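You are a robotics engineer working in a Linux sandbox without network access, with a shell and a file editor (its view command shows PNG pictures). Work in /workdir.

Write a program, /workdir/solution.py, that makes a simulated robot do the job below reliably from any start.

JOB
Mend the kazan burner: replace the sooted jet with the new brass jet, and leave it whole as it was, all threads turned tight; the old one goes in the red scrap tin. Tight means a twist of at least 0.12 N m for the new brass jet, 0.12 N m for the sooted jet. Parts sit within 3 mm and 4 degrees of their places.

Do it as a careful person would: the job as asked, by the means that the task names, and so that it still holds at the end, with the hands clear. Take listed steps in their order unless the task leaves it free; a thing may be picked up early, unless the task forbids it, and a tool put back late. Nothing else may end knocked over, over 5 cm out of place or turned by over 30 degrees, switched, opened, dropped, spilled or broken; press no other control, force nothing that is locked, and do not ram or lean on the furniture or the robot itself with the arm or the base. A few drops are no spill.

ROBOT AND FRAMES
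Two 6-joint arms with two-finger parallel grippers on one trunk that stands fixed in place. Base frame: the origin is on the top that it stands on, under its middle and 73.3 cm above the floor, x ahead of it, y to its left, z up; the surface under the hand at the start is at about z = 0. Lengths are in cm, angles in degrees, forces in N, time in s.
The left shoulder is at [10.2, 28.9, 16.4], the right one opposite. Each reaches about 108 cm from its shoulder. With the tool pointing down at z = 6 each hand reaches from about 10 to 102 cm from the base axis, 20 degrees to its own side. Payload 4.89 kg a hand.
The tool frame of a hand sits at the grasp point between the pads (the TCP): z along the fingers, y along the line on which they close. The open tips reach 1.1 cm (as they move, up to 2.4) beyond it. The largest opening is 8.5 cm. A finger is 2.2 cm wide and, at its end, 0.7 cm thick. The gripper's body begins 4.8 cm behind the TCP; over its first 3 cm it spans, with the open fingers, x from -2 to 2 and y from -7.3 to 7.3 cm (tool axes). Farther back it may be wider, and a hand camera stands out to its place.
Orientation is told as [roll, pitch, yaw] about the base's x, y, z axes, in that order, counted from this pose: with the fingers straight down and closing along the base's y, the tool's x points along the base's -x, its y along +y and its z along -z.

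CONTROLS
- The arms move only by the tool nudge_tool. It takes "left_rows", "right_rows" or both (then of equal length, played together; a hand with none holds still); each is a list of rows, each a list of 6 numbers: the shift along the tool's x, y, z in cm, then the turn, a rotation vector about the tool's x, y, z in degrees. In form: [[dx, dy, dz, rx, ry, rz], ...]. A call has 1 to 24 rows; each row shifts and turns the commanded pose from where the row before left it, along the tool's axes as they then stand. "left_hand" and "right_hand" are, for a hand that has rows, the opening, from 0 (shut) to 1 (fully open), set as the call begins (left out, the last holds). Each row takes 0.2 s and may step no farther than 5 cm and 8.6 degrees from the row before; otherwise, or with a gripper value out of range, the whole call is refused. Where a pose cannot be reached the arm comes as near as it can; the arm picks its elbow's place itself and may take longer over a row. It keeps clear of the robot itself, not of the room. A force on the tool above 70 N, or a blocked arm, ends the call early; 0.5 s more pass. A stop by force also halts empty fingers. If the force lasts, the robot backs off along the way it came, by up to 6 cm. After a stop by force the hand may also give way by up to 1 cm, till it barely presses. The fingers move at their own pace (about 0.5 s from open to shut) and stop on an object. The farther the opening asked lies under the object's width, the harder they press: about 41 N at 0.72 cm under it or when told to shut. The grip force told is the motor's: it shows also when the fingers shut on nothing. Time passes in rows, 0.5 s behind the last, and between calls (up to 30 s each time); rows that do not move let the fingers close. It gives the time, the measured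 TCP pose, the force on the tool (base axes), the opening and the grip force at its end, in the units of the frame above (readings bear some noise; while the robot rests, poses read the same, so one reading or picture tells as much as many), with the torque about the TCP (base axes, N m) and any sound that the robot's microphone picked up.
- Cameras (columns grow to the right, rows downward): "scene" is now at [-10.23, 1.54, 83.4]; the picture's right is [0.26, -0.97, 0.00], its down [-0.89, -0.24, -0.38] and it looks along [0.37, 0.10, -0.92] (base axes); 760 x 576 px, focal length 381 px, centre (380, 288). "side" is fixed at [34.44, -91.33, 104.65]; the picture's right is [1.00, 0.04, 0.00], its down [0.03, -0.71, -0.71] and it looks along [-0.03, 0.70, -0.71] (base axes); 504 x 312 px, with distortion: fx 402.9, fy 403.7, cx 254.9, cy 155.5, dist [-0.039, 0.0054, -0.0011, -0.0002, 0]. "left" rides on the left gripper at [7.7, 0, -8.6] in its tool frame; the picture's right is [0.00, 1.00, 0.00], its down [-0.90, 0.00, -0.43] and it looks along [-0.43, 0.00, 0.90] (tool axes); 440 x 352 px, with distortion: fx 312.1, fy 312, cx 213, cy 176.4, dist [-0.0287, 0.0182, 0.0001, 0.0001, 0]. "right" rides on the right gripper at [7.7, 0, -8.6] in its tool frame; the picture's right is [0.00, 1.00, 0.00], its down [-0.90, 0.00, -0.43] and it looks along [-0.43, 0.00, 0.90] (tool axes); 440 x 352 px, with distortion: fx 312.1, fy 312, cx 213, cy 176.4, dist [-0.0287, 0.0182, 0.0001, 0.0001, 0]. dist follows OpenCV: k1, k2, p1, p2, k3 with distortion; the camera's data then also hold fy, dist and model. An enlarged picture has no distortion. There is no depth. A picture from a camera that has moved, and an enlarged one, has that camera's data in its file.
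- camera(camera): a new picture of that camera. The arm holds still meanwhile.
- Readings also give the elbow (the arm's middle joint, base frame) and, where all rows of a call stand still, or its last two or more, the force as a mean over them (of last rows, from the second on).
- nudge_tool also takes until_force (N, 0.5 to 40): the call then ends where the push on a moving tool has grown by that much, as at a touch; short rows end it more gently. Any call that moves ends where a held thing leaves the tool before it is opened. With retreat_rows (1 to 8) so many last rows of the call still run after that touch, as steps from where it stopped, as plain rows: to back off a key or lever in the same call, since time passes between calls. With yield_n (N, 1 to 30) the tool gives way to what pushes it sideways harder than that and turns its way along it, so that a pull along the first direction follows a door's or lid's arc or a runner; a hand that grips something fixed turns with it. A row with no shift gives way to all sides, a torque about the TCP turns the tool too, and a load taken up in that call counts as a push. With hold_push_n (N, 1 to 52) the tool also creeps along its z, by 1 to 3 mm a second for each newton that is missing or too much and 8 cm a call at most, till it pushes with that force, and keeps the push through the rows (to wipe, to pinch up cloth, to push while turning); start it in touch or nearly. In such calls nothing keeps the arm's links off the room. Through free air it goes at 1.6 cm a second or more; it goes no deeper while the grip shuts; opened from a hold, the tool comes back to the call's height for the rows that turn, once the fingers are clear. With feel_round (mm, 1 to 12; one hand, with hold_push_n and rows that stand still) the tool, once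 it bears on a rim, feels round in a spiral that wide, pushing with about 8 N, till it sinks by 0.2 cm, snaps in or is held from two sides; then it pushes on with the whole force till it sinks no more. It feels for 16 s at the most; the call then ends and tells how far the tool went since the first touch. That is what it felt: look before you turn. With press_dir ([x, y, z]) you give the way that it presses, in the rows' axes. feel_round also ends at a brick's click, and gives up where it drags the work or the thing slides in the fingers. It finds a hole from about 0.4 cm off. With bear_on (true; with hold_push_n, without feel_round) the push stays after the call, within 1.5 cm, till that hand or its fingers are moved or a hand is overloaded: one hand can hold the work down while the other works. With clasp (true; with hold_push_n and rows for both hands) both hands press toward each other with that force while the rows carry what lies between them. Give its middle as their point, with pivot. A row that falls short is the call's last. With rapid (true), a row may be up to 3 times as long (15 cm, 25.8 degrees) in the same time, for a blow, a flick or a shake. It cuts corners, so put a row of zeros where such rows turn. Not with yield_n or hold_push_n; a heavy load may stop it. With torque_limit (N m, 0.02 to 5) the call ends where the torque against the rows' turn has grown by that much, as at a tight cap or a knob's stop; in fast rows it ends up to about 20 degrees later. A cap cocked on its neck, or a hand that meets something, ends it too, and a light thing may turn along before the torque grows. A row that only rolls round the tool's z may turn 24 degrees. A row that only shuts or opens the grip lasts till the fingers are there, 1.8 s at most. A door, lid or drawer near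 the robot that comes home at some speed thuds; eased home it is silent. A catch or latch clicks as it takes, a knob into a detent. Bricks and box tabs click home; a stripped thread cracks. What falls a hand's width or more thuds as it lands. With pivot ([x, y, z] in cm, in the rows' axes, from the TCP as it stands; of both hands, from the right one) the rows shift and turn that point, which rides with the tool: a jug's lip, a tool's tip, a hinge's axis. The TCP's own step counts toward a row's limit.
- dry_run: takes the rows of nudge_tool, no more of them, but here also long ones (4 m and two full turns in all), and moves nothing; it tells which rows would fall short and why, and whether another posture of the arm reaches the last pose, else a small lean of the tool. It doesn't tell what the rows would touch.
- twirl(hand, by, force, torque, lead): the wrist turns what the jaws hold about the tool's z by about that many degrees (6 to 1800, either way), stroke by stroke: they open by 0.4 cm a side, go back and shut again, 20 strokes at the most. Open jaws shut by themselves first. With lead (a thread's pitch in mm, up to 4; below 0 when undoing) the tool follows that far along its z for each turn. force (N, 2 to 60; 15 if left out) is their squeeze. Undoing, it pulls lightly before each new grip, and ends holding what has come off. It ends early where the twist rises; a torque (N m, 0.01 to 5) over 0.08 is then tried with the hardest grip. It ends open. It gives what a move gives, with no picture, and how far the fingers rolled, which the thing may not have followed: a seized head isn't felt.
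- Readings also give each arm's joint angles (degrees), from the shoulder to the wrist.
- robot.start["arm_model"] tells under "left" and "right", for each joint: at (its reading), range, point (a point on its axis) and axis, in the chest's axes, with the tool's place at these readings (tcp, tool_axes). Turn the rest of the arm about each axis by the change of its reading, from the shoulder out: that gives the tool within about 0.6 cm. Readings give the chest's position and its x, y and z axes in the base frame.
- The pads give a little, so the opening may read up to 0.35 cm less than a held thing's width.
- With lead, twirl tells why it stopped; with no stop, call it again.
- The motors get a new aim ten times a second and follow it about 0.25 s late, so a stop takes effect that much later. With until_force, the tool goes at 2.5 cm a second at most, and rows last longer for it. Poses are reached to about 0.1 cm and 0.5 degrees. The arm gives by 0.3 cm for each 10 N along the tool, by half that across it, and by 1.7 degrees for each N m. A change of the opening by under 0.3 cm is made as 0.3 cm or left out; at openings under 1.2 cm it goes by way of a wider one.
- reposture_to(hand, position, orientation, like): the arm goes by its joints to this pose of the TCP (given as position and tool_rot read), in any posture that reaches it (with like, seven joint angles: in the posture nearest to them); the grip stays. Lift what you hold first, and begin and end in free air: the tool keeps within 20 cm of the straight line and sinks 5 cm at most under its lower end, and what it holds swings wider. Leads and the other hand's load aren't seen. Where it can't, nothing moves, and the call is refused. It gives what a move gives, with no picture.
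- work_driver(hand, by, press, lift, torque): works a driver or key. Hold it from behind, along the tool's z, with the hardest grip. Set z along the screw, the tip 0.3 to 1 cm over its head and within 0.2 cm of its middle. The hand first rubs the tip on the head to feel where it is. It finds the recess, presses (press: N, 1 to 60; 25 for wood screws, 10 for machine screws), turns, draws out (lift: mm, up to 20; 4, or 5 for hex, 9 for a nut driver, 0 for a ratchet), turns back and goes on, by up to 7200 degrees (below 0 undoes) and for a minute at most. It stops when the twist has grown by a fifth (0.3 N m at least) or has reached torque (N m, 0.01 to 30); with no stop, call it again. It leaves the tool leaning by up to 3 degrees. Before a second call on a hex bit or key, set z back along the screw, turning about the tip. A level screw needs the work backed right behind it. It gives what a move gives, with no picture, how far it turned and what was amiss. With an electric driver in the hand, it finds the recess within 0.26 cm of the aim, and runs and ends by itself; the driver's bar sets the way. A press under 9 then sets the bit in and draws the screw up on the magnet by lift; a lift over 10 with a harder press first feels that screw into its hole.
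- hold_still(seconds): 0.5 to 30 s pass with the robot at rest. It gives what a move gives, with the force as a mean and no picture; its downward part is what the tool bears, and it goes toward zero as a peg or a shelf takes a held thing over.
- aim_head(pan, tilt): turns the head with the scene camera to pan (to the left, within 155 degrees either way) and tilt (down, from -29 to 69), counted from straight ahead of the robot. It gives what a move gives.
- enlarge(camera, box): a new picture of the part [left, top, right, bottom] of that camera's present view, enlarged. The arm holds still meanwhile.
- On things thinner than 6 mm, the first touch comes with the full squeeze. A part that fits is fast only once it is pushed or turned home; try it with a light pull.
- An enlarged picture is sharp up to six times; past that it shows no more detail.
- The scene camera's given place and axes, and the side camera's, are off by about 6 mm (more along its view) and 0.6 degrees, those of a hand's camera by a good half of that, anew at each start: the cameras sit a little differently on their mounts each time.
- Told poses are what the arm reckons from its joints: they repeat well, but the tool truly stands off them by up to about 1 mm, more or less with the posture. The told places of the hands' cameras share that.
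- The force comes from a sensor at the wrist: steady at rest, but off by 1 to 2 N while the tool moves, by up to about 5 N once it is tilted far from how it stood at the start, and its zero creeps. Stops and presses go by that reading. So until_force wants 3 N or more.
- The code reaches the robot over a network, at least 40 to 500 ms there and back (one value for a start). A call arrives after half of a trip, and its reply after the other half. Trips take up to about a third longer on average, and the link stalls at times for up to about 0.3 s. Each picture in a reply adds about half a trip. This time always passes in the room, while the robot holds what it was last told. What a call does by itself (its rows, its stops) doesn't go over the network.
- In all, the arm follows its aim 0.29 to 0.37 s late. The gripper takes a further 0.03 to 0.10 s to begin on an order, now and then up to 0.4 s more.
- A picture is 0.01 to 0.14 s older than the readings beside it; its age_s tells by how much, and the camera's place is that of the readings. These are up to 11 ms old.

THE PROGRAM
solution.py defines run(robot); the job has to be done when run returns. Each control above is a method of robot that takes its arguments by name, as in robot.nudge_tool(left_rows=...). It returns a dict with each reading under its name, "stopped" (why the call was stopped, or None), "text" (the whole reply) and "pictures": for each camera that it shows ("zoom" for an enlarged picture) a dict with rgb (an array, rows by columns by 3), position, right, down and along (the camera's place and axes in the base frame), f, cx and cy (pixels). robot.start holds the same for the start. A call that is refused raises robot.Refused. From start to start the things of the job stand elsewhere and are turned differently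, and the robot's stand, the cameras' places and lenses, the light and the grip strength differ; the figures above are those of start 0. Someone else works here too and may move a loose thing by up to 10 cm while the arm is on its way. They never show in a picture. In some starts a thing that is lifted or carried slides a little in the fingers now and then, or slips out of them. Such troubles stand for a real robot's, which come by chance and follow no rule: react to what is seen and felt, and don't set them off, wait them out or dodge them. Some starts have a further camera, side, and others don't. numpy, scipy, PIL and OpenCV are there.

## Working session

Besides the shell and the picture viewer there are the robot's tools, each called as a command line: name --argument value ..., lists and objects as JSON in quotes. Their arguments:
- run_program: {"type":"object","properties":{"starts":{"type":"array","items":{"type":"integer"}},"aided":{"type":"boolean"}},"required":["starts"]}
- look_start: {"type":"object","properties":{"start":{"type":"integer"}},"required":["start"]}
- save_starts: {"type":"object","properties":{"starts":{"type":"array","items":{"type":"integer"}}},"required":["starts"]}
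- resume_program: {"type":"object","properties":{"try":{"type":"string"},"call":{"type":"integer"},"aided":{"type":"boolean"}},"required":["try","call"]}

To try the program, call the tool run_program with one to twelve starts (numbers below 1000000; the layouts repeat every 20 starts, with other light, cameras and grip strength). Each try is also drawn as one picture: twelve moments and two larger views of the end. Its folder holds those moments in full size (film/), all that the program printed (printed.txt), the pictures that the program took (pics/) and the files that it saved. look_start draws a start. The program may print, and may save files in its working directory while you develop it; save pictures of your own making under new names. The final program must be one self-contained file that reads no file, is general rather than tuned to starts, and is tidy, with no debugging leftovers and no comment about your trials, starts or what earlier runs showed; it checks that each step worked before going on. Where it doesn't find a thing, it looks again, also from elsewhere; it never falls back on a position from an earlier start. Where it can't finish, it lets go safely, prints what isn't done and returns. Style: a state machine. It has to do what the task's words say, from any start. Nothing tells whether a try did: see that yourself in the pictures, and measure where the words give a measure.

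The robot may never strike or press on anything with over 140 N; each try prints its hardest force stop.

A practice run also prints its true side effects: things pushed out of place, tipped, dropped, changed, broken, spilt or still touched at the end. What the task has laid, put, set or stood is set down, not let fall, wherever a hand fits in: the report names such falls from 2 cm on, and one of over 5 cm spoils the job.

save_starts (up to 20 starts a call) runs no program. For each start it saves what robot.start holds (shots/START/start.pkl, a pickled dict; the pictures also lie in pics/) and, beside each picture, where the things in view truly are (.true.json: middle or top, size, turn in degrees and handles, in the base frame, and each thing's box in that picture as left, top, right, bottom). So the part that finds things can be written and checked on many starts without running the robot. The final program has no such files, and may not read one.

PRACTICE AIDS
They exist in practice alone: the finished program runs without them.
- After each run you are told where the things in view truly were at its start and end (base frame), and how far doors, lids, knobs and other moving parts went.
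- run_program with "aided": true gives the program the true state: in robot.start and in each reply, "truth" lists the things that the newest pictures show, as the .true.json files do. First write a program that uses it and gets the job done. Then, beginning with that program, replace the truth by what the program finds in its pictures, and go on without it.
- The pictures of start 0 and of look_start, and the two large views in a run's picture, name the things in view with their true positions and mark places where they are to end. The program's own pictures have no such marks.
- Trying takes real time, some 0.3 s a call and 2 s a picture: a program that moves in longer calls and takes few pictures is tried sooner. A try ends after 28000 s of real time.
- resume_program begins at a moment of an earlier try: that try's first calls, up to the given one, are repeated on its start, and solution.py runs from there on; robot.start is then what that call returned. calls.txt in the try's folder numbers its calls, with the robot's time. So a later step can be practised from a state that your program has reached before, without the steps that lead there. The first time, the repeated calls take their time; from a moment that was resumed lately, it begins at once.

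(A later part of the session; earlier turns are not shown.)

```bash
cd /workdir && cat src/s1_geom.py src/s2_models.py
```

```text
"""Mends the kazan burner: strips it, swaps the sooted jet for the brass one and builds it up again.

The left arm does the work and its hand camera does the looking. Every thing is found by fitting
its model to pictures, before it is taken and again after it is put down, and the next step is
always chosen from what was last seen. Lengths are in cm, angles in degrees, forces in N.
"""
import functools
import heapq
import itertools
from collections import Counter, defaultdict, namedtuple

import cv2
import numpy as np
from scipy import ndimage
from scipy.spatial.transform import Rotation

# ------------------------------------------------------------------------------------ geometry

X, Y, Z = np.eye(3)
DOWN = np.diag([-1.0, 1.0, -1.0])


def length(v):
    return np.linalg.norm(v, axis=-1)


def unit(v):
    return v / np.maximum(length(v), 1e-9)[..., None]


def turn(vector):
    """Rotation matrix of a rotation vector in degrees."""
    return Rotation.from_rotvec(vector, degrees=True).as_matrix()


def turn_vector(matrix):
    return Rotation.from_matrix(matrix).as_rotvec(degrees=True)


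def lean_vector(axis):
    """The least rotation that takes the upward direction to this axis."""
    side = np.cross(Z, axis)
    angle = np.degrees(np.arctan2(length(side), axis[2]))
    return angle * (unit(side) if length(side) > 1e-6 else Y)


def bearing(v):
    return np.degrees(np.arctan2(v[1], v[0]))


def heading(angle):
    return np.array([np.cos(np.radians(angle)), np.sin(np.radians(angle)), 0.0])


def wrapped(angle, period=360.0):
    return (angle + period / 2) % period - period / 2


def step_up(value, edge, softness):
    """A soft step from 0 to 1 at the edge."""
    return 0.5 + 0.5 * np.tanh((value - edge) / softness)


def cheapest(options):
    """Options that begin with their cost, by rising cost and without those that cannot be had."""
    return sorted((option for option in options if np.isfinite(option[0])), key=lambda option: option[0])


class Pose:
    def __init__(self, p=(0, 0, 0), R=np.eye(3)):
        self.p, self.R = np.array(p, float), np.array(R, float)

    def __matmul__(self, other):
        return Pose(self.world(other.p), self.R @ other.R)

    def __add__(self, shift):
        return Pose(self.p + shift, self.R)

    def inverse(self):
        return Pose(-self.p @ self.R, self.R.T)

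    def world(self, points):
        return points @ self.R.T + self.p

    def local(self, points):
        return (points - self.p) @ self.R

    def turned(self, vector, about):
        return Pose(about + turn(vector) @ (self.p - about), turn(vector) @ self.R)

    @property
    def axis(self):
        return self.R[:, 2]

    @property
    def tilt(self):
        return np.degrees(np.arccos(np.clip(self.R[2, 2], -1, 1)))

    @property
    def yaw(self):
        return bearing((turn(-lean_vector(self.axis)) @ self.R)[:, 0])


def along(start, end, spacing):
    """Evenly spread points between two points, the ends left out."""
    count = max(1, int(np.ceil(length(end - start) / spacing)))
    return start + np.outer((np.arange(count) + 0.5) / count, end - start)


def lattice(low, high, step):
    return np.moveaxis(np.mgrid[tuple(slice(a, b, float(step)) for a, b in zip(low, high))], 0, -1)


def box(r0, r1, z0, z1):
    return [(r0, z0), (r1, z0), (r1, z1), (r0, z1)]


class Outline:
    """A counter-clockwise polygon in (r, z), with its signed distance kept as a raster."""
    STEP, MARGIN = 0.05, 3.0

    def __init__(self, corners):
        self.corners = np.array(corners, float)
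        self.sides = list(zip(self.corners, np.roll(self.corners, -1, 0)))
        self.normals = np.array([unit(np.array([b[1] - a[1], a[0] - b[0]])) for a, b in self.sides])
        self.low = self.corners.min(0) - self.MARGIN
        columns, rows = ((self.corners.max(0) + self.MARGIN - self.low) / self.STEP).astype(int)
        inside = np.zeros((rows, columns), np.uint8)
        cv2.fillPoly(inside, [np.int32((self.corners - self.low) / self.STEP * 16)], 1, shift=4)
        to_in, to_out = (cv2.distanceTransform(m, cv2.DIST_L2, 5) for m in (1 - inside, inside))
        self.raster = (to_in - to_out + inside) * self.STEP

    def distance(self, r, z):
        u, v = (r - self.low[0]) / self.STEP, (z - self.low[1]) / self.STEP
        i, j = np.clip(u, 0, self.raster.shape[1] - 1), np.clip(v, 0, self.raster.shape[0] - 1)
        near = self.raster[(j + 0.5).astype(int), (i + 0.5).astype(int)]
        return near + np.hypot(u - i, v - j) * self.STEP

    def rim(self, spacing):
        return np.vstack([self.corners] + [along(a, b, spacing) for a, b in self.sides])


class Turned:
    """An outline swept round the z axis. Corners at r = -1 close it across the axis."""
    FACETS = 48

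    def __init__(self, corners, spacing=0.5):
        self.outline, self.spacing = Outline(corners), spacing

    def distance(self, p):
        return self.outline.distance(np.hypot(p[..., 0], p[..., 1]), p[..., 2])

    def skin(self):
        return np.array([r * heading(a) + z * Z for r, z in self.outline.rim(self.spacing) if r > 0
                         for a in np.linspace(0, 360, int(6.3 * r / self.spacing) + 2)[1:]])

    def edges(self):
        """Rows of point, tangent, the normals of the two faces that meet there, and sharpness."""
        outline, half = self.outline, 180 / self.FACETS
        for angle in np.arange(self.FACETS) * 2 * half:
            def spun(v, offset=0.0):
                return v[0] * heading(angle + offset) + v[1] * Z
            for k, (a, b) in enumerate(outline.sides):
                before, normal = outline.normals[k - 1], outline.normals[k]
                if a[0] > 0:
                    yield (spun(a), heading(angle + 90), spun(before), spun(normal),
                           before @ normal < 0.8)
                if normal[0] > 0.3:
                    for point in along(a, b, 0.25):
                        yield spun(point), unit(spun(b - a)), spun(normal, -half), spun(normal, half), False


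class Slabs:
    """An outline given a thickness, standing upright at each of some bearings."""

    def __init__(self, corners, thickness, bearings=(0,), spacing=0.5):
        self.outline, self.half, self.spacing = Outline(corners), thickness / 2, spacing
        self.frames = [turn(angle * Z) for angle in bearings]

    def distance(self, p):
        nearest = np.inf
        for frame in self.frames:
            q = p @ frame
            a, b = self.outline.distance(q[..., 0], q[..., 2]), np.abs(q[..., 1]) - self.half
            nearest = np.minimum(nearest, np.where((a > 0) & (b > 0), np.hypot(a, b), np.maximum(a, b)))
        return nearest

    def skin(self):
        low, high = self.outline.corners.min(0), self.outline.corners.max(0)
        face = np.mgrid[low[0]:high[0]:self.spacing, low[1]:high[1]:self.spacing].reshape(2, -1).T
        face = face[self.outline.distance(*face.T) < -self.spacing / 3]
        across = np.linspace(-self.half, self.half, int(2 * self.half / self.spacing) + 2)
        points = [(r, y, z) for r, z in self.outline.rim(self.spacing) for y in across]
        points += [(r, y, z) for r, z in face for y in (-self.half, self.half)]
        return np.vstack([np.array(points) @ frame.T for frame in self.frames])

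    def edges(self):
        for frame in self.frames:
            plane, across = frame[:, [0, 2]], frame[:, 1]
            normals = self.outline.normals @ plane.T
            for k, (a, b) in enumerate(np.array(self.outline.sides) @ plane.T):
                for face, point in itertools.product((across, -across), along(a, b, 0.6)):
                    yield point + self.half * face, unit(b - a), face, normals[k], True
                for point in along(a - self.half * across, a + self.half * across, 0.6):
                    yield point, across, normals[k - 1], normals[k], True


class Shape:
    """A solid made of pieces: its distance field, points on its skin, and its edges."""

    def __init__(self, *pieces):
        self.pieces = pieces
        skins = [piece.skin() for piece in pieces]
        self.skin = np.vstack(skins)
        self.grain = np.repeat([piece.spacing for piece in pieces], [len(s) for s in skins])
        self.middle = (self.skin.min(0) + self.skin.max(0)) / 2 * Z
        self.radius = length(self.skin - self.middle).max()

    def distance(self, p):
        return np.min([piece.distance(p) for piece in self.pieces], axis=0)

    def edges(self):
        rows = [row for piece in self.pieces for row in piece.edges()]
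        return [np.array(column) for column in zip(*rows)]

    def core(self):
        """Points spread through the inside."""
        points = np.random.default_rng(0).uniform(self.skin.min(0), self.skin.max(0), (6000, 3))
        return points[self.distance(points) < -0.12][:120]


class Body(namedtuple('Body', 'shape pose colour', defaults=[None])):
    """A shape at a pose."""

    @property
    def middle(self):
        return self.pose.world(self.shape.middle)

    @property
    def skin(self):
        return self.pose.world(self.shape.skin)

    def distance(self, points, within=4):
        """Exact within so much of the body, and a lower bound farther from it."""
        distance = length(points - self.middle) - self.shape.radius
        near = distance < within
        if near.any():
            distance[near] = self.shape.distance(self.pose.local(points[near]))
        return distance


def nearest(bodies, points, within=4):
    """Distance of each point from the nearest of the bodies."""
    return np.min([np.full(points.shape[:-1], np.inf)] + [b.distance(points, within) for b in bodies], axis=0)


# -------------------------------------------------------------------------------------- models

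def tip_reach(opening):
    """How far the fingertips stand beyond the TCP."""
    return np.interp(opening, [0, 1.3, 3.5, 4.5, 6, 8.5], [2.42, 2.45, 2.31, 2.19, 1.9, 1.09])


@functools.lru_cache(maxsize=None)
def hand_shape(opening):
    """The gripper with its camera and the wrist behind it, in the tool frame."""
    y, tip, both = opening / 2, tip_reach(opening), (90, 270)
    knee = -6.2 - 0.3 * opening
    finger = [(y, tip - 4.2), (y + 1.35, tip - 4.2), (y + 1.35, tip - 0.7), (y + 0.7, tip - 0.55),
              (y + 0.7, tip), (y, tip)]
    links = [(0.5, -9), (6.4, knee - 0.9), (6.9, knee + 0.6), (y + 3, tip - 4.4), (y + 1.3, tip - 4.1),
             (y, tip - 4.1), (0.5, -4.8)]
    return Shape(Slabs(finger, 2.2, both, 0.45), Slabs(links, 3.8, both, 0.9),
                 Slabs(box(0, 4.2, -10, -4.8), 4.0, both, 1.6),
                 Slabs([(3, -12.8), (8.6, -11.4), (9.9, -9.9), (8.3, -8.1), (6.5, -9)], 2.8, spacing=1.0),
                 Slabs(box(-5.3, -3, -12.3, -8.1), 3.6, spacing=1.2),
                 Turned([(-1, -30), (4.6, -30), (4.6, -17), (3.9, -16), (3.9, -9.8), (-1, -9.8)], 2.5))


class Grip(namedtuple('Grip', 'tool opening width depth lean cost')):
    """The tool's pose in a thing's frame, the opening to come with and the width to end at."""


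def grips(radius, height, depth, width, slack, leans=(0,), pitch=15, roll=0, aside=0.0, cost=0):
    """Grips all round a thing that close along a radius, or rolled from there.

    The fingertips pass the point at this radius and height by the depth. A leaning hand may be set
    aside, so that the point lies nearer to the leading corner of the pads.
    """
    found = []
    for angle, lean, flip in itertools.product(range(0, 360, pitch), leans, (0, 180)):
        axes = turn((angle - 90) * Z) @ turn(lean * Y) @ DOWN @ turn((flip + roll) * Z)
        point = radius * heading(angle) + height * Z + (depth - tip_reach(width)) * axes[:, 2]
        point -= aside * np.sign(round(axes[2, 0] * axes[2, 2], 3)) * axes[:, 0]
        if radius or angle < 180 or lean % 180:
            found.append(Grip(Pose(point, axes), round(width + slack, 1), width, depth, abs(lean), cost))
    return found


def edge_grips(radius, height, width, pitch=15, cost=5):
    """Grips that come from the side, reach in to this radius and close along the thing's axis."""
    return [grip._replace(depth=1.0) for grip in grips(0, height, -radius, width, 1.4, (90,), pitch, 90, cost=cost)]


def both_ways(*leans):
    return (*leans, *(-lean for lean in leans))


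class Model:
    """What is known of a kind of thing. Its frame is at the middle of its foot, z along its axis.

    seat is the height of its foot on the burner. The spare grips are for when it lies awkwardly.
    rests are the tilts at which it lies on a table, and halfways those at which it is let go when it
    cannot be set upright in one go. symmetry is the turn about its axis that leaves it as it was
    (0 for any), and a reversible thing is the same either way up. play is how far a fitted pose may
    be from a pose of rest and still be taken for it, and sure is the share of its contour that must
    be found in the pictures.
    """

    def __init__(self, name, shape, colour, seat=None, holds=(), spare=(), rests=(0, 180), halfways=(25, 45, 65, 180),
                 symmetry=0, reversible=False, play=0.26, sure=0.58):
        self.name, self.shape, self.colour, self.seat = name, shape, colour, seat
        self.grips, self.spare_grips, self.rests, self.halfways = holds, spare, rests, halfways
        self.straight_grips = [grip for grip in holds if not grip.lean]
        self.symmetry, self.reversible, self.play, self.sure = symmetry, reversible, play, sure

    def resting(self, place, axes):
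        """The pose with these axes that lies on the table with its middle over the place."""
        middle = axes @ self.shape.middle
        return Pose((place[0] - middle[0], place[1] - middle[1], -(self.shape.skin @ axes[2]).min()), axes)

    def leeway(self, pose):
        """How far the hand must draw back on the level, to let the thing sink from this pose to its rest."""
        return 1.6 * self.shape.radius * all(abs(pose.tilt - tilt) > 1 for tilt in self.rests)

    def toppled(self, pose):
        """The upright pose that the thing sinks to from a tilted one."""
        skin = pose.world(self.shape.skin)
        return pose.turned(-lean_vector(pose.axis), skin[skin[:, 2].argmin()])

    def likest(self, pose, other):
        """Of the poses that look the same as this one, the one turned most like the other."""
        spins = [pose @ Pose(R=turn(angle * Z)) for angle in range(0, 360, self.symmetry or 1)]
        return max(spins, key=lambda spun: np.trace(spun.R.T @ other.R))

    def overturned(self, pose):
        across = unit(np.cross(pose.axis, Z)) if 20 < pose.tilt < 160 else pose.R[:, 0]
        return pose.turned(180 * across, pose.world(self.shape.middle))


MAST = Body(Shape(Turned([(-1, 0), (5.2, 0), (5.2, 4), (3.5, 5), (3.5, 9), (-1, 9)], 1.2),
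                  Slabs([(-11, 8), (8, 8), (8, 11.5), (1.5, 11.5), (-4, 30), (-8, 30), (-2.5, 11.5), (-11, 11.5)],
                        4.6, spacing=1.2)), Pose(), 'dark')
PLATE_HALF, PLATE_TOP = 8.3, 0.8
BASE = {
    'green': Shape(Slabs(box(-PLATE_HALF, PLATE_HALF, 0, PLATE_TOP), 2 * PLATE_HALF, spacing=0.8)),
    'dark': Shape(Slabs([(7.75, 0.6), (9.85, 0.6), (9.85, 13.1), (9.65, 13.1), (9.2, 11.8), (7.75, 11.8)], 0.8,
                        (45, 135, 225, 315))),
    'grey': Shape(Turned([(-1, 0.6), (3.3, 0.6), (3.3, 1.3), (3, 1.5), (3, 3), (1.85, 3), (1.85, 4.3), (1.55, 4.6),
                          (0.4, 4.6), (0.4, 5.5), (-1, 5.5)]),
                  Slabs(box(3, 9.6, 1, 2.6), 1.6)),
    'brass': Shape(Slabs(box(9.6, 11.2, 0.7, 2.9), 2.2))}
PIPE_NUT = np.array([10.3, 0, 2.4])

RING = Model(
    'support ring',
    Shape(Turned(box(7.97, 9.17, 0, 1)),
          Slabs([(7.97, 1), (9.05, 1), (9.05, 3.4), (3.6, 2.3), (3.6, 1.9)], 0.5, (0, 90, 180, 270))),
    'dark', 11.8,
    grips(6.35, 2.1, 1.25, 5.45, 1.4, (0, -15, 15), 90),
    grips(6.35, 2.1, 0.95, 5.45, 1.4, both_ways(35, 55), 90)
    + grips(6.35, 2.1, 0.7, 5.45, 1.4, both_ways(127, 136, 150) + (180,), 90, aside=0.5)
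    + [grip for k, grip in enumerate(edge_grips(7.2, 0.5, 1.0)) if k // 2 % 6 in (2, 3, 4)],
    symmetry=90)
CAP = Model(
    'flame cap',
    Shape(Turned([(1.8, 0.7), (3.5, 0.7), (3.5, 0), (3.9, 0), (4.2, 0.3), (4.2, 0.7), (5.3, 0.7), (5.3, 0.95),
                  (3.5, 1.22), (1.8, 1.3)])),
    'dark', 11.1,
    grips(3.37, 0.8, 0.62, 3.88, 1.2),
    grips(3.37, 0.8, 0.45, 3.88, 1.2, both_ways(22), aside=0.3)
    + grips(3.37, 0.8, 0.45, 3.85, 1.2, both_ways(50), aside=0.65)
    + grips(3.37, 0.8, 0.3, 3.75, 1.2, both_ways(125, 135, 150) + (180,), aside=0.85) + edge_grips(4.4, 0.88, 0.35))
FLAME_RING = Model(
    'flame ring',
    Shape(Turned([(4.3, 0), (4.87, 0), (5, 0.15), (5, 1.65), (4.87, 1.8), (4.3, 1.8)])),
    'brass', 10.0,
    grips(4.58, 1.5, 0.52, 0.84, 1.5),
    grips(4.58, 1.2, 0.55, 0.84, 1.5, both_ways(25, 50), aside=0.5) + edge_grips(3.9, 0.9, 1.8),
    rests=(0, 90), halfways=(25, 45), reversible=True)
HEAD = Model(
    'burner head',
    Shape(Turned([(1.97, 0), (2.7, 0), (2.7, 6.2), (5.4, 6.2), (5.58, 6.6), (5.54, 7.8), (5.25, 7.8), (5.1, 7),
                  (1.97, 7)])),
    'grey', 3.0,
    grips(3.58, 7, 2.05, 3.88, 1.4),
    grips(3.58, 7, 1.0, 3.88, 1.4, both_ways(25), aside=0.4)
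    + grips(0, 2.2, 1.3, 5.4, 1.8, (90, 115, 140, 160, 180)) + edge_grips(3.6, 7, 1.6),
    rests=(0, 65.5, 180), halfways=(65.5, 180))
JET = Shape(Turned([(0.5, 0), (1.19, 0), (1.19, 1.85), (0.7, 2.1), (0.4, 3), (0.12, 3), (0.12, 2.5),
                    (-1, 2.5), (-1, 1.2), (0.5, 1.2)], 0.3))
JET_GRIPS = (grips(0, 1.1, 0.7, 2.35, 1.4) + grips(0, 1.2, 0.3, 2.35, 1.6, (45,))
             + grips(0, 1.0, 0.75, 2.35, 1.6, (90,)) + grips(0, 1.0, 0.55, 2.35, 1.6, (70, 110, 130)))
JET_SPARE_GRIPS = grips(0, 1.1, 0.4, 2.35, 1.4, (22, 150)) + [
    grip for lean, rolls, height, width in ((90, (90,), 1.5, 2.95), (125, (90,), 1.3, 3.3),
                                            (90, (30, -30), 0.95, 2.9), (125, (30, -30), 1.0, 2.85),
                                            (90, (60, -60), 1.3, 3.25), (125, (60, -60), 1.15, 3.15))
    for roll in rolls for grip in grips(0, height, 0.55, width, 1.2, (lean,), roll=roll, cost=7)]
NEW_JET, OLD_JET = (
    Model(name, JET, colour, 4.6, JET_GRIPS, JET_SPARE_GRIPS, rests=(0, 90, 125), halfways=(90,), play=0.33)
    for name, colour in (('new brass jet', 'brass'), ('sooted jet', 'sooty')))
TIN = Model(
    'scrap tin',
    Shape(Slabs(box(5.15, 5.42, 0.5, 2.5), 7.6, (0, 180)), Slabs(box(4.15, 4.42, 0.5, 2.5), 9.6, (90, 270)),
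          Slabs(box(-5, 5, 0, 0.4), 8)),
    'red', rests=(0,), symmetry=180, play=1.0, sure=0.4)
TIN_FLOOR = 0.4
STACK = [HEAD, FLAME_RING, CAP, RING]
```

```bash
cd /workdir && cat src/s3_vision.py src/s4_arm.py; cat dev/hook.py dev/drop.py dev/sum.sh dev/off.py
```

```text
# -------------------------------------------------------------------------------------- vision

def log_colour(rgb):
    """Redness, blueness and brightness, in which light and colour cast only add a constant."""
    r, g, b = cv2.split(np.log(cv2.GaussianBlur(np.float32(rgb), (0, 0), 1.1) + 6))
    return np.dstack([r - g, b - g, (r + g + b) / 3])


def commonest_colour(colours, start=None):
    """The peak of the colours' spread, or the peak nearest to a given colour."""
    colours = colours[::3, ::3].reshape(-1, 3)
    if start is None:
        counts, red, blue = np.histogram2d(*colours[:, :2].T, 60, [(-0.6, 0.6)] * 2)
        i, j = np.unravel_index(ndimage.gaussian_filter(counts, 1).argmax(), counts.shape)
        start = np.array([red[i], blue[j], 0])
    near = length(colours[:, :2] - start[:2]) < 0.05
    return np.median(colours[near], 0) if near.mean() > 0.08 else start


def camera_pose(picture):
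    axes = np.column_stack([picture[key] for key in ('right', 'down', 'along')])
    return Pose(picture['position'], Rotation.from_matrix(axes).as_matrix())


class Eye:
    """What is learnt about the hand camera: the error of its mount, the shift between what it sees
    and what the fingers feel, and the table's colour."""
    DOUBT = np.array([0.4] * 3 + [np.radians(0.4)] * 3)

    def __init__(self):
        self.error, self.shift, self.table = np.zeros(6), np.zeros(3), None

    def corrected(self, told):
        return told @ Pose(self.error[:3], turn(np.degrees(self.error[3:]))) + self.shift


class View:
    """An undistorted picture, with the camera's place and the hand that may be in it."""
    FAR = 1000.0

    def __init__(self, picture, eye, hand):
        self.told, self.eye, self.hand = camera_pose(picture), eye, hand
        self.focus, self.centre = picture['f'], np.array([picture['cx'], picture['cy']])
        self.size = np.array(picture['rgb'].shape[1::-1])
        self.tone = cv2.GaussianBlur(np.sqrt(np.float32(picture['rgb']) + 4), (0, 0), 1.0)
        colours = log_colour(picture['rgb'])
        table = commonest_colour(colours, eye.table)
        if eye.table is None:
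            eye.table = table
        red, blue, light = cv2.split(np.float32(colours - table))
        plain = np.maximum(step_up(-red, 0.06, 0.02), step_up(blue, 0.13, 0.03)) * step_up(-red, -0.2, 0.05)
        green = step_up(-red - blue / 2, 0.24, 0.05)
        grey = plain * (1 - green) * step_up(light - blue, -1.3, 0.25)
        self.share = {
            'table': step_up(-np.hypot(red / 0.06, blue / 0.13), -1, 0.25) * step_up(light, -1.1, 0.2),
            'brass': step_up(-blue, 0.19, 0.05) * step_up(-red, -0.35, 0.05),
            'red': step_up(red + blue, 0.3, 0.08),
            'grey': grey,
            'sooty': grey * step_up(-light, -0.2, 0.08),
            'dark': np.maximum(plain * step_up(blue - light, 0.5, 0.2), step_up(-light, 1.2, 0.15)) * (1 - green)}

    @property
    def camera(self):
        return self.eye.corrected(self.told)

    def project(self, points):
        """Pixels of points, and the pixels that a centimetre spans at each."""
        local = self.camera.local(points)
        scale = self.focus / np.maximum(local[..., 2], 1)
        return local[..., :2] * scale[..., None] + self.centre, scale

    def rays(self, pixels):
        flat = (pixels - self.centre) / self.focus
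        return np.column_stack([flat, np.ones(len(flat))]) @ self.camera.R.T

    def holds(self, pixels, margin=0):
        return ((pixels >= margin) & (pixels <= self.size - 1 - margin)).all(-1)

    def read(self, image, points):
        """The image's values where the points show, and 0 for points outside the picture."""
        pixels = self.project(points)[0]
        u, v = np.moveaxis(np.clip(pixels + 0.5, 0, self.size - 1).astype(int), -1, 0)
        return image[v, u] * self.holds(pixels)

    def depths(self, bodies, margin):
        """At each pixel, how far off the hand or the nearest of the bodies is, or FAR where none shows."""
        points, grain = (np.concatenate(column) for column in
                         zip(*((body.skin, body.shape.grain) for body in [self.hand, *bodies])))
        depth, (pixels, scale) = self.camera.local(points)[:, 2], self.project(points)
        image = np.full(self.size[::-1], self.FAR, np.float32)
        for k in np.argsort(-depth)[:(depth > 7).sum()]:
            size = int(scale[k] * (0.5 * grain[k] + margin) + 1)
            cv2.circle(image, (int(pixels[k, 0]), int(pixels[k, 1])), size, float(depth[k]), -1)
        return image

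    def uncovered(self, bodies, margin):
        """Which pixels show neither these bodies nor the hand."""
        return self.depths(bodies, margin) == self.FAR

    def visible_edges(self, body, others):
        """The body's edges in sight: points, tangents, outward directions, and which are its contour."""
        points, tangents, first, second, sharp = body.shape.edges
        sight = unit(body.pose.local(self.camera.p) - points)
        a, b = (first * sight).sum(1) > 0, (second * sight).sum(1) > 0
        keep = np.flatnonzero((a != b) | (a & sharp))
        keep = keep[self.holds(self.project(body.pose.world(points[keep]))[0], 6)]
        outward = unit(first[keep] + second[keep])
        lines = (points[keep] + 0.08 * outward)[:, None] + sight[keep, None] * np.linspace(-10.65, 10.65, 72)[:, None]
        behind, before = (half.min(1) > 0 for half in np.split(body.shape.distance(lines), 2, axis=1))
        keep, outward, contour = keep[before], outward[before], (behind & (a != b)[keep])[before]
        start, way = body.pose.world(points[keep, None]), sight[keep, None] @ body.pose.R.T
        clear = nearest(others, start + way * np.arange(0.4, 14, 0.4)[:, None]).min(1) > 0.02
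        last = np.minimum(np.arange(4, 15, 0.5), length(start - self.camera.p))[..., None]
        clear &= self.hand.distance(self.camera.p - way * last).min(1) > 0.15
        return points[keep][clear], tangents[keep][clear], outward[clear], contour[clear]

    def match(self, edges, pose, colour, reach):
        """Seeks each edge across itself. Gives the points, the planes they were seen in, and how clearly."""
        points, tangents, outward, contour = edges
        points = pose.world(points)
        pixels, scale = self.project(points)
        run = unit(self.project(points + 0.01 * tangents @ pose.R.T)[0] - pixels)
        across = run[:, ::-1] * [1, -1]
        across *= np.where(((self.project(points + 0.01 * outward @ pose.R.T)[0] - pixels) * across).sum(1) < 0,
                           -1, 1)[:, None]
        spread, side = max(reach * scale.mean(), 1.2), int(np.clip(0.14 * scale.mean(), 2, 5))
        taps = np.arange(-int(2.5 * spread) - side - 1, int(2.5 * spread) + side + 2)
        lines = np.float32(pixels[:, None] + taps[:, None] * across[:, None])
        tone, share = (cv2.remap(image, lines, None, cv2.INTER_LINEAR, borderMode=cv2.BORDER_REPLICATE)
                       for image in (self.tone, self.share[colour]))
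        contrast = length(np.gradient(tone, axis=1))[:, side:-side]
        inside, outside, taps = share[:, :-2 * side], share[:, 2 * side:], taps[side:-side]
        fitting = inside * np.where(contour[:, None], 1 - 0.6 * outside, 0.4 * outside)
        peak = (contrast >= np.roll(contrast, 1, 1)) & (contrast >= np.roll(contrast, -1, 1))
        clarity = peak * fitting * np.tanh(contrast / 0.3)
        best = (clarity * np.sqrt(contrast) * np.exp(-0.5 * (taps / spread) ** 2))[:, 1:-1].argmax(1) + 1
        rows = np.arange(len(best))
        before, top, after = (contrast[rows, best + k] for k in (-1, 0, 1))
        offset = taps[best] + np.clip(0.5 * (after - before) / np.maximum(2 * top - before - after, 1e-6), -1, 1)
        seen = pixels + offset[:, None] * across
        return points, unit(np.cross(self.rays(seen), self.rays(seen + run))), clarity[rows, best], scale


class Sighting(namedtuple('Sighting', 'pose agreement support')):
    """A fitted pose. agreement is the share of its contour that was found; support counts its inner edges too."""

    @property
    def merit(self):
        return self.agreement + self.support


def fit(model, pose, views, others, reach=0.6, level=False, calibrate=False):
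    """Draws a model's edges onto those in the pictures.

    With level, its height and tilt stay as they are. With calibrate, the camera's mount is solved too.
    """
    eye, edges = views[0].eye, None
    agreement = support = 0.0
    for count, scope in enumerate(np.geomspace(reach, 0.06, 9)):
        body = Body(model.shape, pose)
        if count in (0, 3, 6):
            edges = [view.visible_edges(body, others) for view in views]
        rows, misses, weights, found, contour = [], [], [], [], []
        for view, visible in zip(views, edges):
            if len(visible[0]) < 8:
                continue
            points, planes, clarity, scale = view.match(visible, pose, model.colour, scope)
            camera = view.camera
            miss = (planes * (points - camera.p)).sum(1)
            rows.append(np.hstack([planes, np.cross(points - body.middle, planes), -planes @ camera.R,
                                   -np.cross(points - camera.p, planes) @ camera.R]))
            misses.append(miss)
            blur = 0.04 + 0.5 / scale
            weights.append(clarity / (1 + (miss / np.maximum(scope, blur)) ** 2) / blur ** 2)
            found.append(np.minimum(1, 3 * clarity) * np.exp(-0.5 * (miss / (1.5 * blur)) ** 2))
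            contour.append(visible[3])
        if not rows:
            return Sighting(pose, 0.0, 0.0)
        rows, misses, weights, found, contour = map(np.concatenate, (rows, misses, weights, found, contour))
        agreement, support = found[contour].sum() / max(contour.sum(), 20), found.mean()
        stiffness = np.diag([1.0] * 3 + [30.0] * 3 + list(30 / eye.DOUBT ** 2 if calibrate else [1e12] * 6))
        if level:
            stiffness[[2, 3, 4], [2, 3, 4]] = 1e12
        if not model.symmetry:
            stiffness[3:6, 3:6] += 1e9 * np.outer(pose.axis, pose.axis)
        pull = np.concatenate([np.zeros(6), eye.error * calibrate])
        change = -np.linalg.solve(rows.T @ (rows * weights[:, None]) + stiffness,
                                  rows.T @ (weights * misses) + stiffness @ pull)
        pose = pose.turned(np.degrees(change[3:6]), body.middle) + change[:3]
        if calibrate:
            eye.error = eye.error + change[6:]
    return Sighting(pose, agreement, support)


class FreeSpace:
    """The space over the table that was seen to hold nothing but the known things, in cubes of 1 cm."""
    LOW, HIGH = np.array([-10, -70, 0]), np.array([100, 100, 29])

    def __init__(self, views, bodies):
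        cubes = lattice(self.LOW, self.HIGH, 1)
        self.clear = np.zeros(cubes.shape[:3], bool)
        self.carve(views)
        floor = ndimage.binary_opening(self.clear[:, :, 0], np.ones((3, 3))) | (nearest(bodies, cubes[:, :, 0]) < 2)
        patches = ndimage.label(floor)[0]
        floor = patches == np.bincount(patches[floor]).argmax()
        floor |= ndimage.binary_closing(floor, iterations=3)
        self.floor = ndimage.distance_transform_edt(floor) - ndimage.distance_transform_edt(~floor)
        self.walls = cubes[floor, 0].max(0)[:2]
        self.clear[floor] = True
        self.carve([])

    def carve(self, views):
        """Frees the space through which these views see the table."""
        cubes = lattice(self.LOW, self.HIGH, 1)
        for view in views:
            self.clear |= view.read(view.share['table'] * view.uncovered([], 0.1), cubes) > 0.5
        self.space = ndimage.distance_transform_edt(self.clear) - 0.5

    def index(self, points):
        return tuple(np.moveaxis(np.clip(points - self.LOW + 0.5, 0, self.HIGH - self.LOW - 1).astype(int), -1, 0))

    def bare(self, points):
        """How far places lie within the bare table, below 0 outside it."""
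        return self.floor[self.index(points)[:2]]

    def in_sight(self, view):
        """Which pixels of a view look down on the bare table, past all else that stands there."""
        rays = view.rays(np.mgrid[:view.size[1], :view.size[0]][::-1].reshape(2, -1).T)
        fall = rays / np.minimum(rays[:, 2:], -0.01)
        clear = self.bare(view.camera.p - fall * view.camera.p[2]) > 0
        for height in np.arange(4, min(self.HIGH[2] - 2, view.camera.p[2]), 4):
            clear &= self.space[self.index(view.camera.p + fall * (height - view.camera.p[2]))] > 0
        return clear.reshape(view.size[::-1])

    def room(self, points):
        """Distance from what else stands on the table, and from the walls that may rise behind it."""
        clutter = np.maximum(self.space[self.index(points)], points[..., 2] - self.HIGH[2])
        return np.minimum(clutter, (self.walls - points[..., :2]).min(-1))


class Cloud:
    """How strongly the pictures say that a colour fills each small cube of a box of space."""
    DULL = {'dark', 'grey', 'sooty'}

    def __init__(self, colour, views, bodies, free, low, high):
        self.low, self.step = np.array(low, float), min(0.5, (high[0] - low[0]) / 40)
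        cubes = lattice(low, high, self.step)
        alike = [body for body in bodies if body.colour == colour or {body.colour, colour} <= self.DULL]
        total, count = 0.0, 0.0
        for view in views:
            usable = view.uncovered(alike, 0.15) & (free.in_sight(view) if free else True)
            vote = np.where(usable, 2 * view.share[colour] - 1, -view.share['table'])
            shown = view.read(view.depths(bodies, 0), cubes) > view.camera.local(cubes)[..., 2] - 0.5
            total, count = total + view.read(vote, cubes) * shown, count + view.read(usable, cubes) * shown
        self.value = total / np.maximum(count, np.clip(0.6 * len(views), 1.5, 2.5))
        likely = self.value > 0
        self.value[likely] -= 2 * (nearest(bodies, cubes[likely]) < -0.1)
        self.value[cubes[..., 2] < 0] = -1
        self.seeds = cubes[self.value > max(0.2, 0.6 * self.value.max())]

    def score(self, shape, places, axes):
        points = places[:, None] + np.einsum('nij,kj->nki', axes, shape.core)
        cubes = np.clip((points - self.low) / self.step + 0.5, 0, np.array(self.value.shape) - 1).astype(int)
        return self.value[cubes[..., 0], cubes[..., 1], cubes[..., 2]].mean(1)

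    def poses(self, model, attitudes=None, height=None, wanted=3):
        """The best few poses of a model: in any attitude, or in given ones at a given foot height."""
        if not len(self.seeds):
            return []
        shape, random, count = model.shape, np.random.default_rng(1), 15000
        if attitudes is None:
            axes = turn(random.normal(0, 50, (count, 3)) * [1, 1, 3])
            freedom = np.ones(3), np.ones(3)
        else:
            axes = turn(random.uniform(0, 360, (count, 1)) * Z) @ turn(attitudes * Y)
            freedom = X + Y, Z
        inner = np.einsum('nij,nj->ni', axes, shape.core[random.integers(len(shape.core), size=count)])
< truncated lines 279-349 >
...M * (np.cos(rise) * ahead + np.sin(rise) * Z)
        twist = np.degrees(np.arctan2(np.cross(link, tool.R[:, 0]) @ tool.axis, -link @ tool.R[:, 0]))
        joint = knuckle - self.offset * aside
        return Posture(pan, twist, np.vstack([wrist, knuckle, (knuckle + joint) / 2, joint, along(joint, elbow, 8)]))

    def attitude(self, tool):
        """The tool's lean and its spin, counted so that the wrist never winds past its stop."""
        lean = lean_vector(-tool.axis)
        spin = bearing((turn(-lean) @ tool.R @ DOWN)[:, 0])
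        posture = self.posture(tool)
        middle = posture.pan + posture.twist if posture else bearing(tool.p - self.root)
        return np.append(lean[:2], middle + wrapped(spin - middle))

    def blend(self, start, end, step, swing):
        """Poses on an arc round the shoulder from start to end, about a step and a swing apart at most."""
        first, last = (np.array([bearing(pose.p - self.root), length((pose.p - self.root)[:2]), pose.p[2],
                                 *self.attitude(pose)]) for pose in (start, end))
        change = last - first
        way = length(change[:3] * [np.radians(max(first[1], last[1])), 1, 1])
        count = max(1, int(np.ceil(max(way / step, length(change[3:]) / swing))))
        return [Pose(self.root * [1, 1, 0] + away * heading(angle) + height * Z,
                     turn([x, y, 0]) @ turn(spin * Z) @ DOWN)
                for angle, away, height, x, y, spin in np.linspace(first, last, count + 1)]

    def steps(self, poses, step):
        """The way from the present pose through these poses, row by row. None among them is a pause."""
        steps = [self.tool]
        for pose in poses:
            here = steps[-1]
            move = here.inverse() @ (pose or here)
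            vector = turn_vector(move.R)
            count = max(1, int(np.ceil(max(length(move.p) / step, length(vector) / self.ROW_TURN) - 1e-6)))
            steps += [here @ Pose(part * move.p, turn(part * vector)) for part in np.arange(1, count + 1) / count]
        return steps

    @staticmethod
    def rows(steps):
        moves = [a.inverse() @ b for a, b in zip(steps, steps[1:])]
        return [[round(float(value), 5) for value in (*move.p, *turn_vector(move.R))] for move in moves]

    def play(self, rows, opening=None, **options):
        """Plays rows and tells why they stopped, or None."""
        if opening is not None:
            options[f'{self.side}_hand'] = min(1.0, opening / 8.5)
        self.reading = self.robot.nudge_tool(**{f'{self.side}_rows': rows}, **options)
        reason = self.reading['stopped']
        kinds = (('left the tool', LOST), ('torque', TWISTED), ('it sank', SANK), ('as much as was asked', TOUCHED))
        return next((kind for words, kind in kinds if words in reason), BLOCKED) if reason else None

    def is_at(self, pose):
        miss = self.tool.inverse() @ pose
        return length(miss.p) < 1.2 and length(turn_vector(miss.R)) < 5

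    def follow(self, poses, step, opening=None, **options):
        """Moves through the poses and tells why it did not get to the last, or None."""
        steps = self.steps(poses, step)
        for first in range(0, len(steps) - 1, self.ROWS):
            part = steps[first:first + self.ROWS + 1]
            stop = self.play(self.rows(part), opening, **options)
            if stop is None and not self.is_at(part[-1]):
                stop = self.play([STILL])
            if stop or not self.is_at(part[-1]):
                return stop or SHORT
        return None

    def settle(self, pose):
        """Takes out what is left of the error after a longer move."""
        return self.follow([pose, None], 1.0)

    def rise(self, by, to=0, opening=None):
        """Goes straight up by a distance, and to a height at least."""
        self.follow([self.tool + max(by, to - self.tool.p[2]) * Z], 2.0, opening)

    def set_fingers(self, opening):
        self.play([STILL] * 2, opening)
        return self.opening

    def feel_round(self):
        """Feels for the place where the held thing sinks in, and tells whether it found one."""
        return self.play([STILL] * 2, hold_push_n=6, feel_round=7) == SANK

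    def reaches(self, poses):
        """Asks the robot whether it can pass through these poses."""
        stops = [self.tool, *filter(None, poses)]
        path = stops[:1] + [pose for a, b in zip(stops, stops[1:]) for pose in self.blend(a, b, 40, 70)[1:]]
        kept = np.unique(np.linspace(1, len(path) - 1, self.ROWS).round().astype(int))
        rows = self.rows([path[k] for k in (0, *kept)])
        return 'fall short' not in self.robot.dry_run(**{f'{self.side}_rows': rows})['text']

    def twirl(self, **options):
        self.reading = self.robot.twirl(hand=self.side, **options)
        return self.reading['stopped'] or ''


class HandCamera:
    """The camera on an arm's gripper."""

    def __init__(self, arm):
        picture = arm.robot.start['pictures'][arm.side]
        self.arm, self.eye = arm, Eye()
        self.focus, self.centre = picture['f'], np.array([picture['cx'], picture['cy']])
        self.size = np.array(picture['rgb'].shape[1::-1])
        self.mount = arm.tool.inverse() @ camera_pose(picture)

    def aimed(self, point, distance, yaw, back, aside):
        """The tool pose that looks at a point from above, slanted back and aside by these angles."""
        axes = turn(yaw * Z) @ turn(-back * Y) @ turn(aside * X) @ np.column_stack([Y, X, -Z])
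        return Pose(point - distance * axes[:, 2], axes) @ self.mount.inverse()

    def shoot(self, point=None, radius=None):
        """A view of all that the camera sees, or enlarged round a point."""
        low, high = np.zeros(2), self.size
        if point is not None:
            local = (self.arm.tool @ self.mount).local(point)
            middle = self.centre + self.focus * local[:2] / local[2]
            half = max(self.focus * radius / local[2], 30) * self.size / self.size[1]
            low, high = np.clip(middle - half, 0, self.size - 60), np.clip(middle + half, 60, self.size)
        reply = self.arm.robot.enlarge(camera=self.arm.side, box=[int(v) for v in (*low, *high)])
        hand = Body(hand_shape(round(self.arm.opening, 1)), self.arm.tool)
        return View(reply['pictures']['zoom'], self.eye, hand)


# ---- development hook (not part of the final program)
import pickle, time, traceback
_LOG = open('log.txt', 'w')
_N = [0]
_J = [None]
_TN = {'support ring': 'kazan support ring', 'flame ring': 'brass flame ring', 'scrap tin': 'red scrap tin'}
_TRUTH = {}
def _log(*a): print(*a, file=_LOG, flush=True)
def _v(v): return '(' + ' '.join('%.2f' % x for x in v) + ')'
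def _sp(p): return '%s t%.1f y%.0f' % (_v(p.p), p.tilt, p.yaw)
def _st(p): return '%s l%.1f s%.0f' % (_v(p.p), 180 - p.tilt, _J[0].arm.attitude(p)[2])
def _wrap(cls, name, fn):
    old = getattr(cls, name)
    def new(self, *a, **k): return fn(old, self, *a, **k)
    new.__name__ = name
    setattr(cls, name, new)
def _state(old, job):
    t = time.process_time(); r = old(job)
    _log('%5.0f %-11s %-14s %-9s cpu%.1f' % (job.arm.reading['time_s'], old.__name__, job.thing.name if job.thing else '', job.goal or '', time.process_time() - t),
         ('lean %d pick %s place %s' % (job.way.grip.lean, _st(job.way.pick), _sp(job.way.target)) if old.__name__ == 'plan' and job.way else ''),
         ('w %.2f z %.2f' % (job.arm.opening, job.arm.tool.p[2]) if old.__name__ in ('grasp', 'carry') else ''))
    return r
for _n in STATES if 'STATES' in globals() else [n for n, f in vars(Job).items() if callable(f) and f.__code__.co_argcount == 1 and n not in ('run', 'choose', 'found', 'errand', 'hold_on_stud', 'doubt', 'holding')]:
    _wrap(Job, _n, _state)
def _play(old, arm, rows, *a, **k):
    r = old(arm, rows, *a, **k)
    if r or 'feel_round' in k: _log('        stop', r, _st(arm.tool), 'w', arm.opening, 'F', arm.read('ft_force'), 'Tz', arm.read('torque')[2], arm.reading['stopped'][:60] if r in (BLOCKED, TWISTED) else '')
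    if arm.reading.get('sound'): _log('        sound', arm.reading['sound'])
    return r
_wrap(Arm, 'play', _play)
def _follow(old, arm, poses, *a, **k):
    r = old(arm, poses, *a, **k)
    if r == SHORT: _log('        short', _st(arm.tool), 'want', _st([p for p in poses if p is not None][-1]), arm.read('joint angles'))
    return r
_wrap(Arm, 'follow', _follow)
def _twirl(old, arm, **k):
    r = old(arm, **k); _log('        twirl', k, '->', r[:50], arm.reading.get('fingers rolled'), _st(arm.tool), arm.opening); return r
_wrap(Arm, 'twirl', _twirl)
def _reaches(old, arm, poses):
    rob = arm.robot; got = []
    class P:
        def dry_run(s, **k): got.append(rob.dry_run(**k)); return got[0]
    arm.robot = P()
    try: r = old(arm, poses)
    finally: arm.robot = rob
    if not r: _log('        unreachable', _st(poses[-1]), got[0]['text'][:330].replace('\n', ' '))
    return r
_wrap(Arm, 'reaches', _reaches)
def _shoot(old, cam, *a):
    rob = cam.arm.robot; got = []
    class P:
        def enlarge(s, **k): got.append(rob.enlarge(**k)); return got[0]
    cam.arm.robot = P()
    try: v = old(cam, *a)
    finally: cam.arm.robot = rob
    for t in got[0].get('truth', []): _TRUTH[t['name']] = t
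    w = _J[0].world
    v.n = _N[0]; _N[0] += 1
    pickle.dump(dict(got[0]['pictures']['zoom'], tcp=(cam.arm.tool.p, cam.arm.tool.R), w=round(cam.arm.opening, 1), truth=got[0].get('truth'),
                     error=cam.eye.error, shift=cam.eye.shift.copy(), table=cam.eye.table, thing=_J[0].thing and _J[0].thing.name, base=w.base and (w.base.p, w.base.R),
                     poses={m.name: (p.p, p.R) for m, p in w.poses.items()}), open('v%03d.pkl' % v.n, 'wb'))
    return v
_wrap(HandCamera, 'shoot', _shoot)
_FITS = []
def _sightings(old, scout, *a, **k):
    _FITS[:] = old(scout, *a, **k); return list(_FITS)
_wrap(Scout, 'sightings', _sightings)
def _examine(old, scout, model, *a, **k):
    n = _N[0]; _FITS.clear(); r = old(scout, model, *a, **k)
    t = _TRUTH.get(_TN.get(model.name, model.name)); b = _FITS[0] if _FITS else None
    err = _v(scout.world.body(model).middle - t['centre']) if r and t else ''
    rival = next((s for s in _FITS if s.pose.axis @ b.pose.axis < .9), None)
    _log('        seen v%d-%d' % (n, _N[0] - 1), model.name, r, b and '%s ag %.2f su %.2f' % (_sp(b.pose), b.agreement, b.support), 'err', err, t and 'true t%s' % t['tilt'],
         rival and 'rival t%.0f su %.2f' % (rival.pose.tilt, rival.support) or '')
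    return r
_wrap(Scout, 'examine', _examine)
def _cal(old, scout, *a):
    r = old(scout, *a); e = scout.camera.eye.error
    _log('        base', r and _sp(scout.world.base), 'eye', _v(e[:3]), _v(np.degrees(e[3:]))); return r
_wrap(Scout, 'calibrate', _cal)
def _give(old, job, reason):
    _log('give_up', repr(reason), traceback.format_exc()[-900:] if not isinstance(reason, GiveUp) else ''); return old(job, reason)
_wrap(Job, 'give_up', _give)
def run(robot):
    job = _J[0] = Job(robot)
    try: job.run()
    except Exception: _log(traceback.format_exc()); print(traceback.format_exc()[-600:])
    if job.world.free: pickle.dump(vars(job.world.free), open('free.pkl', 'wb'))

# ---- development only: opens the fingers part way through some carries, to exercise the recoveries
_RNG = [None]; _DROPS = [0]; _ARMED = [None]
def _carry(old, job):
    if _RNG[0] is None: _RNG[0] = np.random.default_rng(int(abs(job.world.base.p.sum()) * 1e5) % 100000 + SALT)
    far = length(job.way.place.p - job.arm.tool.p) > 8
    _ARMED[0] = _RNG[0].uniform(0.05, 0.95) if far and _DROPS[0] < MOST_DROPS and _RNG[0].random() < CHANCE.get(job.thing.name, 0.25) else None
    try: return old(job)
    finally: _ARMED[0] = None
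_wrap(Job, 'carry', _carry)
def _follow2(old, arm, poses, step, *a, **k):
    if _ARMED[0] is None: return old(arm, poses, step, *a, **k)
    steps = arm.steps(poses, step); n = max(2, int(len(steps) * _ARMED[0])); _ARMED[0] = None
    r = old(arm, steps[1:n], step * 1.01)
    if r: return r
    _DROPS[0] += 1; _log('        DROP', _J[0].thing.name, _st(arm.tool))
    arm.play([STILL] * 2, _J[0].grip.opening); arm.play([STILL] * 3)
    return LOST
_wrap(Arm, 'follow', _follow2)
SALT, MOST_DROPS, CHANCE = 1, 4, {}
#!/bin/bash
# short digest of the logs of a run: only what is not routine
for d in $(ls -d /workdir/runs/$1_start* | sort -t t -k4 -n); do echo "== $(basename $d) $(tail -1 $d/log.txt | cut -c1-40) plans $(grep -c ' plan ' $d/log.txt)"; grep -n -E "SLID|DROP|lost|blocked|short|False|divert|search|drag|Traceback|Error|sound|give_up|escape" $d/log.txt | sed 's/  */ /g' | awk '{k=$2 $3; if (k!=p) print; p=k}' | head -${3:-14} | cut -c1-${2:-110}; done
import sys,pickle,glob,time
sys.path.insert(0,'/workdir/dev')
for f in sorted(glob.glob('/workdir/src/s*.py')): exec(compile(open(f).read(),f,'exec'))
import rect as RC
def load(f): return pickle.load(open(f,'rb'))
def mkview(f,eye,w=8.5):
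    p=load(f) if isinstance(f,str) else f
    if 'dist' in p and p['dist'] is not None and np.any(p['dist']):
        K=np.array([[p['f'],0,p['cx']],[0,p.get('fy',p['f']),p['cy']],[0,0,1]]); p=dict(p,rgb=cv2.undistort(p['rgb'],K,np.array(p['dist'])))
    v=View(p,eye,Body(hand_shape(p.get('w',w)),Pose(*p['tcp']))); v.rgb=p['rgb']; return v
def draw(v,items,g=.6,s=1,others=()):
    im=cv2.resize((255*(v.rgb[...,::-1]/255.)**g).astype('u1'),None,fx=s,fy=s,interpolation=cv2.INTER_CUBIC)
    for shape,pose in items:
        pts,_,_,c=v.visible_edges(Body(shape,pose),list(others))
        for (a,b),k in zip(v.project(pose.world(pts))[0],c):
            cv2.circle(im,(int(((a+.5)*s-.5)*16),int(((b+.5)*s-.5)*16)),14,(0,255,0) if k else (255,0,255),-1,cv2.LINE_AA,4)
    return im
def grid(ims,cols,mw=1800):
    ims=[i if i.ndim==3 else np.dstack([np.uint8(np.clip(i,0,1)*255)]*3) for i in ims]
    RC.stack([ims[k:k+cols] for k in range(0,len(ims),cols)]); o=cv2.imread('/workdir/tmp/a.png')
    if o.shape[1]>mw: cv2.imwrite('/workdir/tmp/a.png',cv2.resize(o,None,fx=mw/o.shape[1],fy=mw/o.shape[1],interpolation=cv2.INTER_AREA))
def sp(s):
    p=s.pose if hasattr(s,'pose') else s
    return '%s tilt %.1f yaw %.1f'%(np.round(p.p,2),p.tilt,p.yaw)+(' ag %.2f su %.2f'%s[1:3] if hasattr(s,'pose') else '')
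def views(run,ns):
    eye=Eye(); out=[]
    for n in ns:
        p=load('/workdir/runs/%s/v%03d.pkl'%(run,n)); eye.table=p['table']; eye.error=p['error']; eye.shift=p.get('shift',np.zeros(3))
        v=mkview(p,eye); v.d=p; out.append(v)
    return out
TN={'support ring': 'kazan support ring', 'flame ring': 'brass flame ring', 'scrap tin': 'red scrap tin'}
MODELS={m.name:m for m in (RING,CAP,FLAME_RING,HEAD,NEW_JET,OLD_JET,TIN)}
def truth(v,m): return next((t for t in v.d['truth'] or [] if t['name']==TN.get(m.name,m.name)),None)
def world_of(v):
    w=World(); w.base=v.d['base'] and Pose(*v.d['base']); w.poses={MODELS[k]:Pose(*p) for k,p in v.d['poses'].items()}; return w
```

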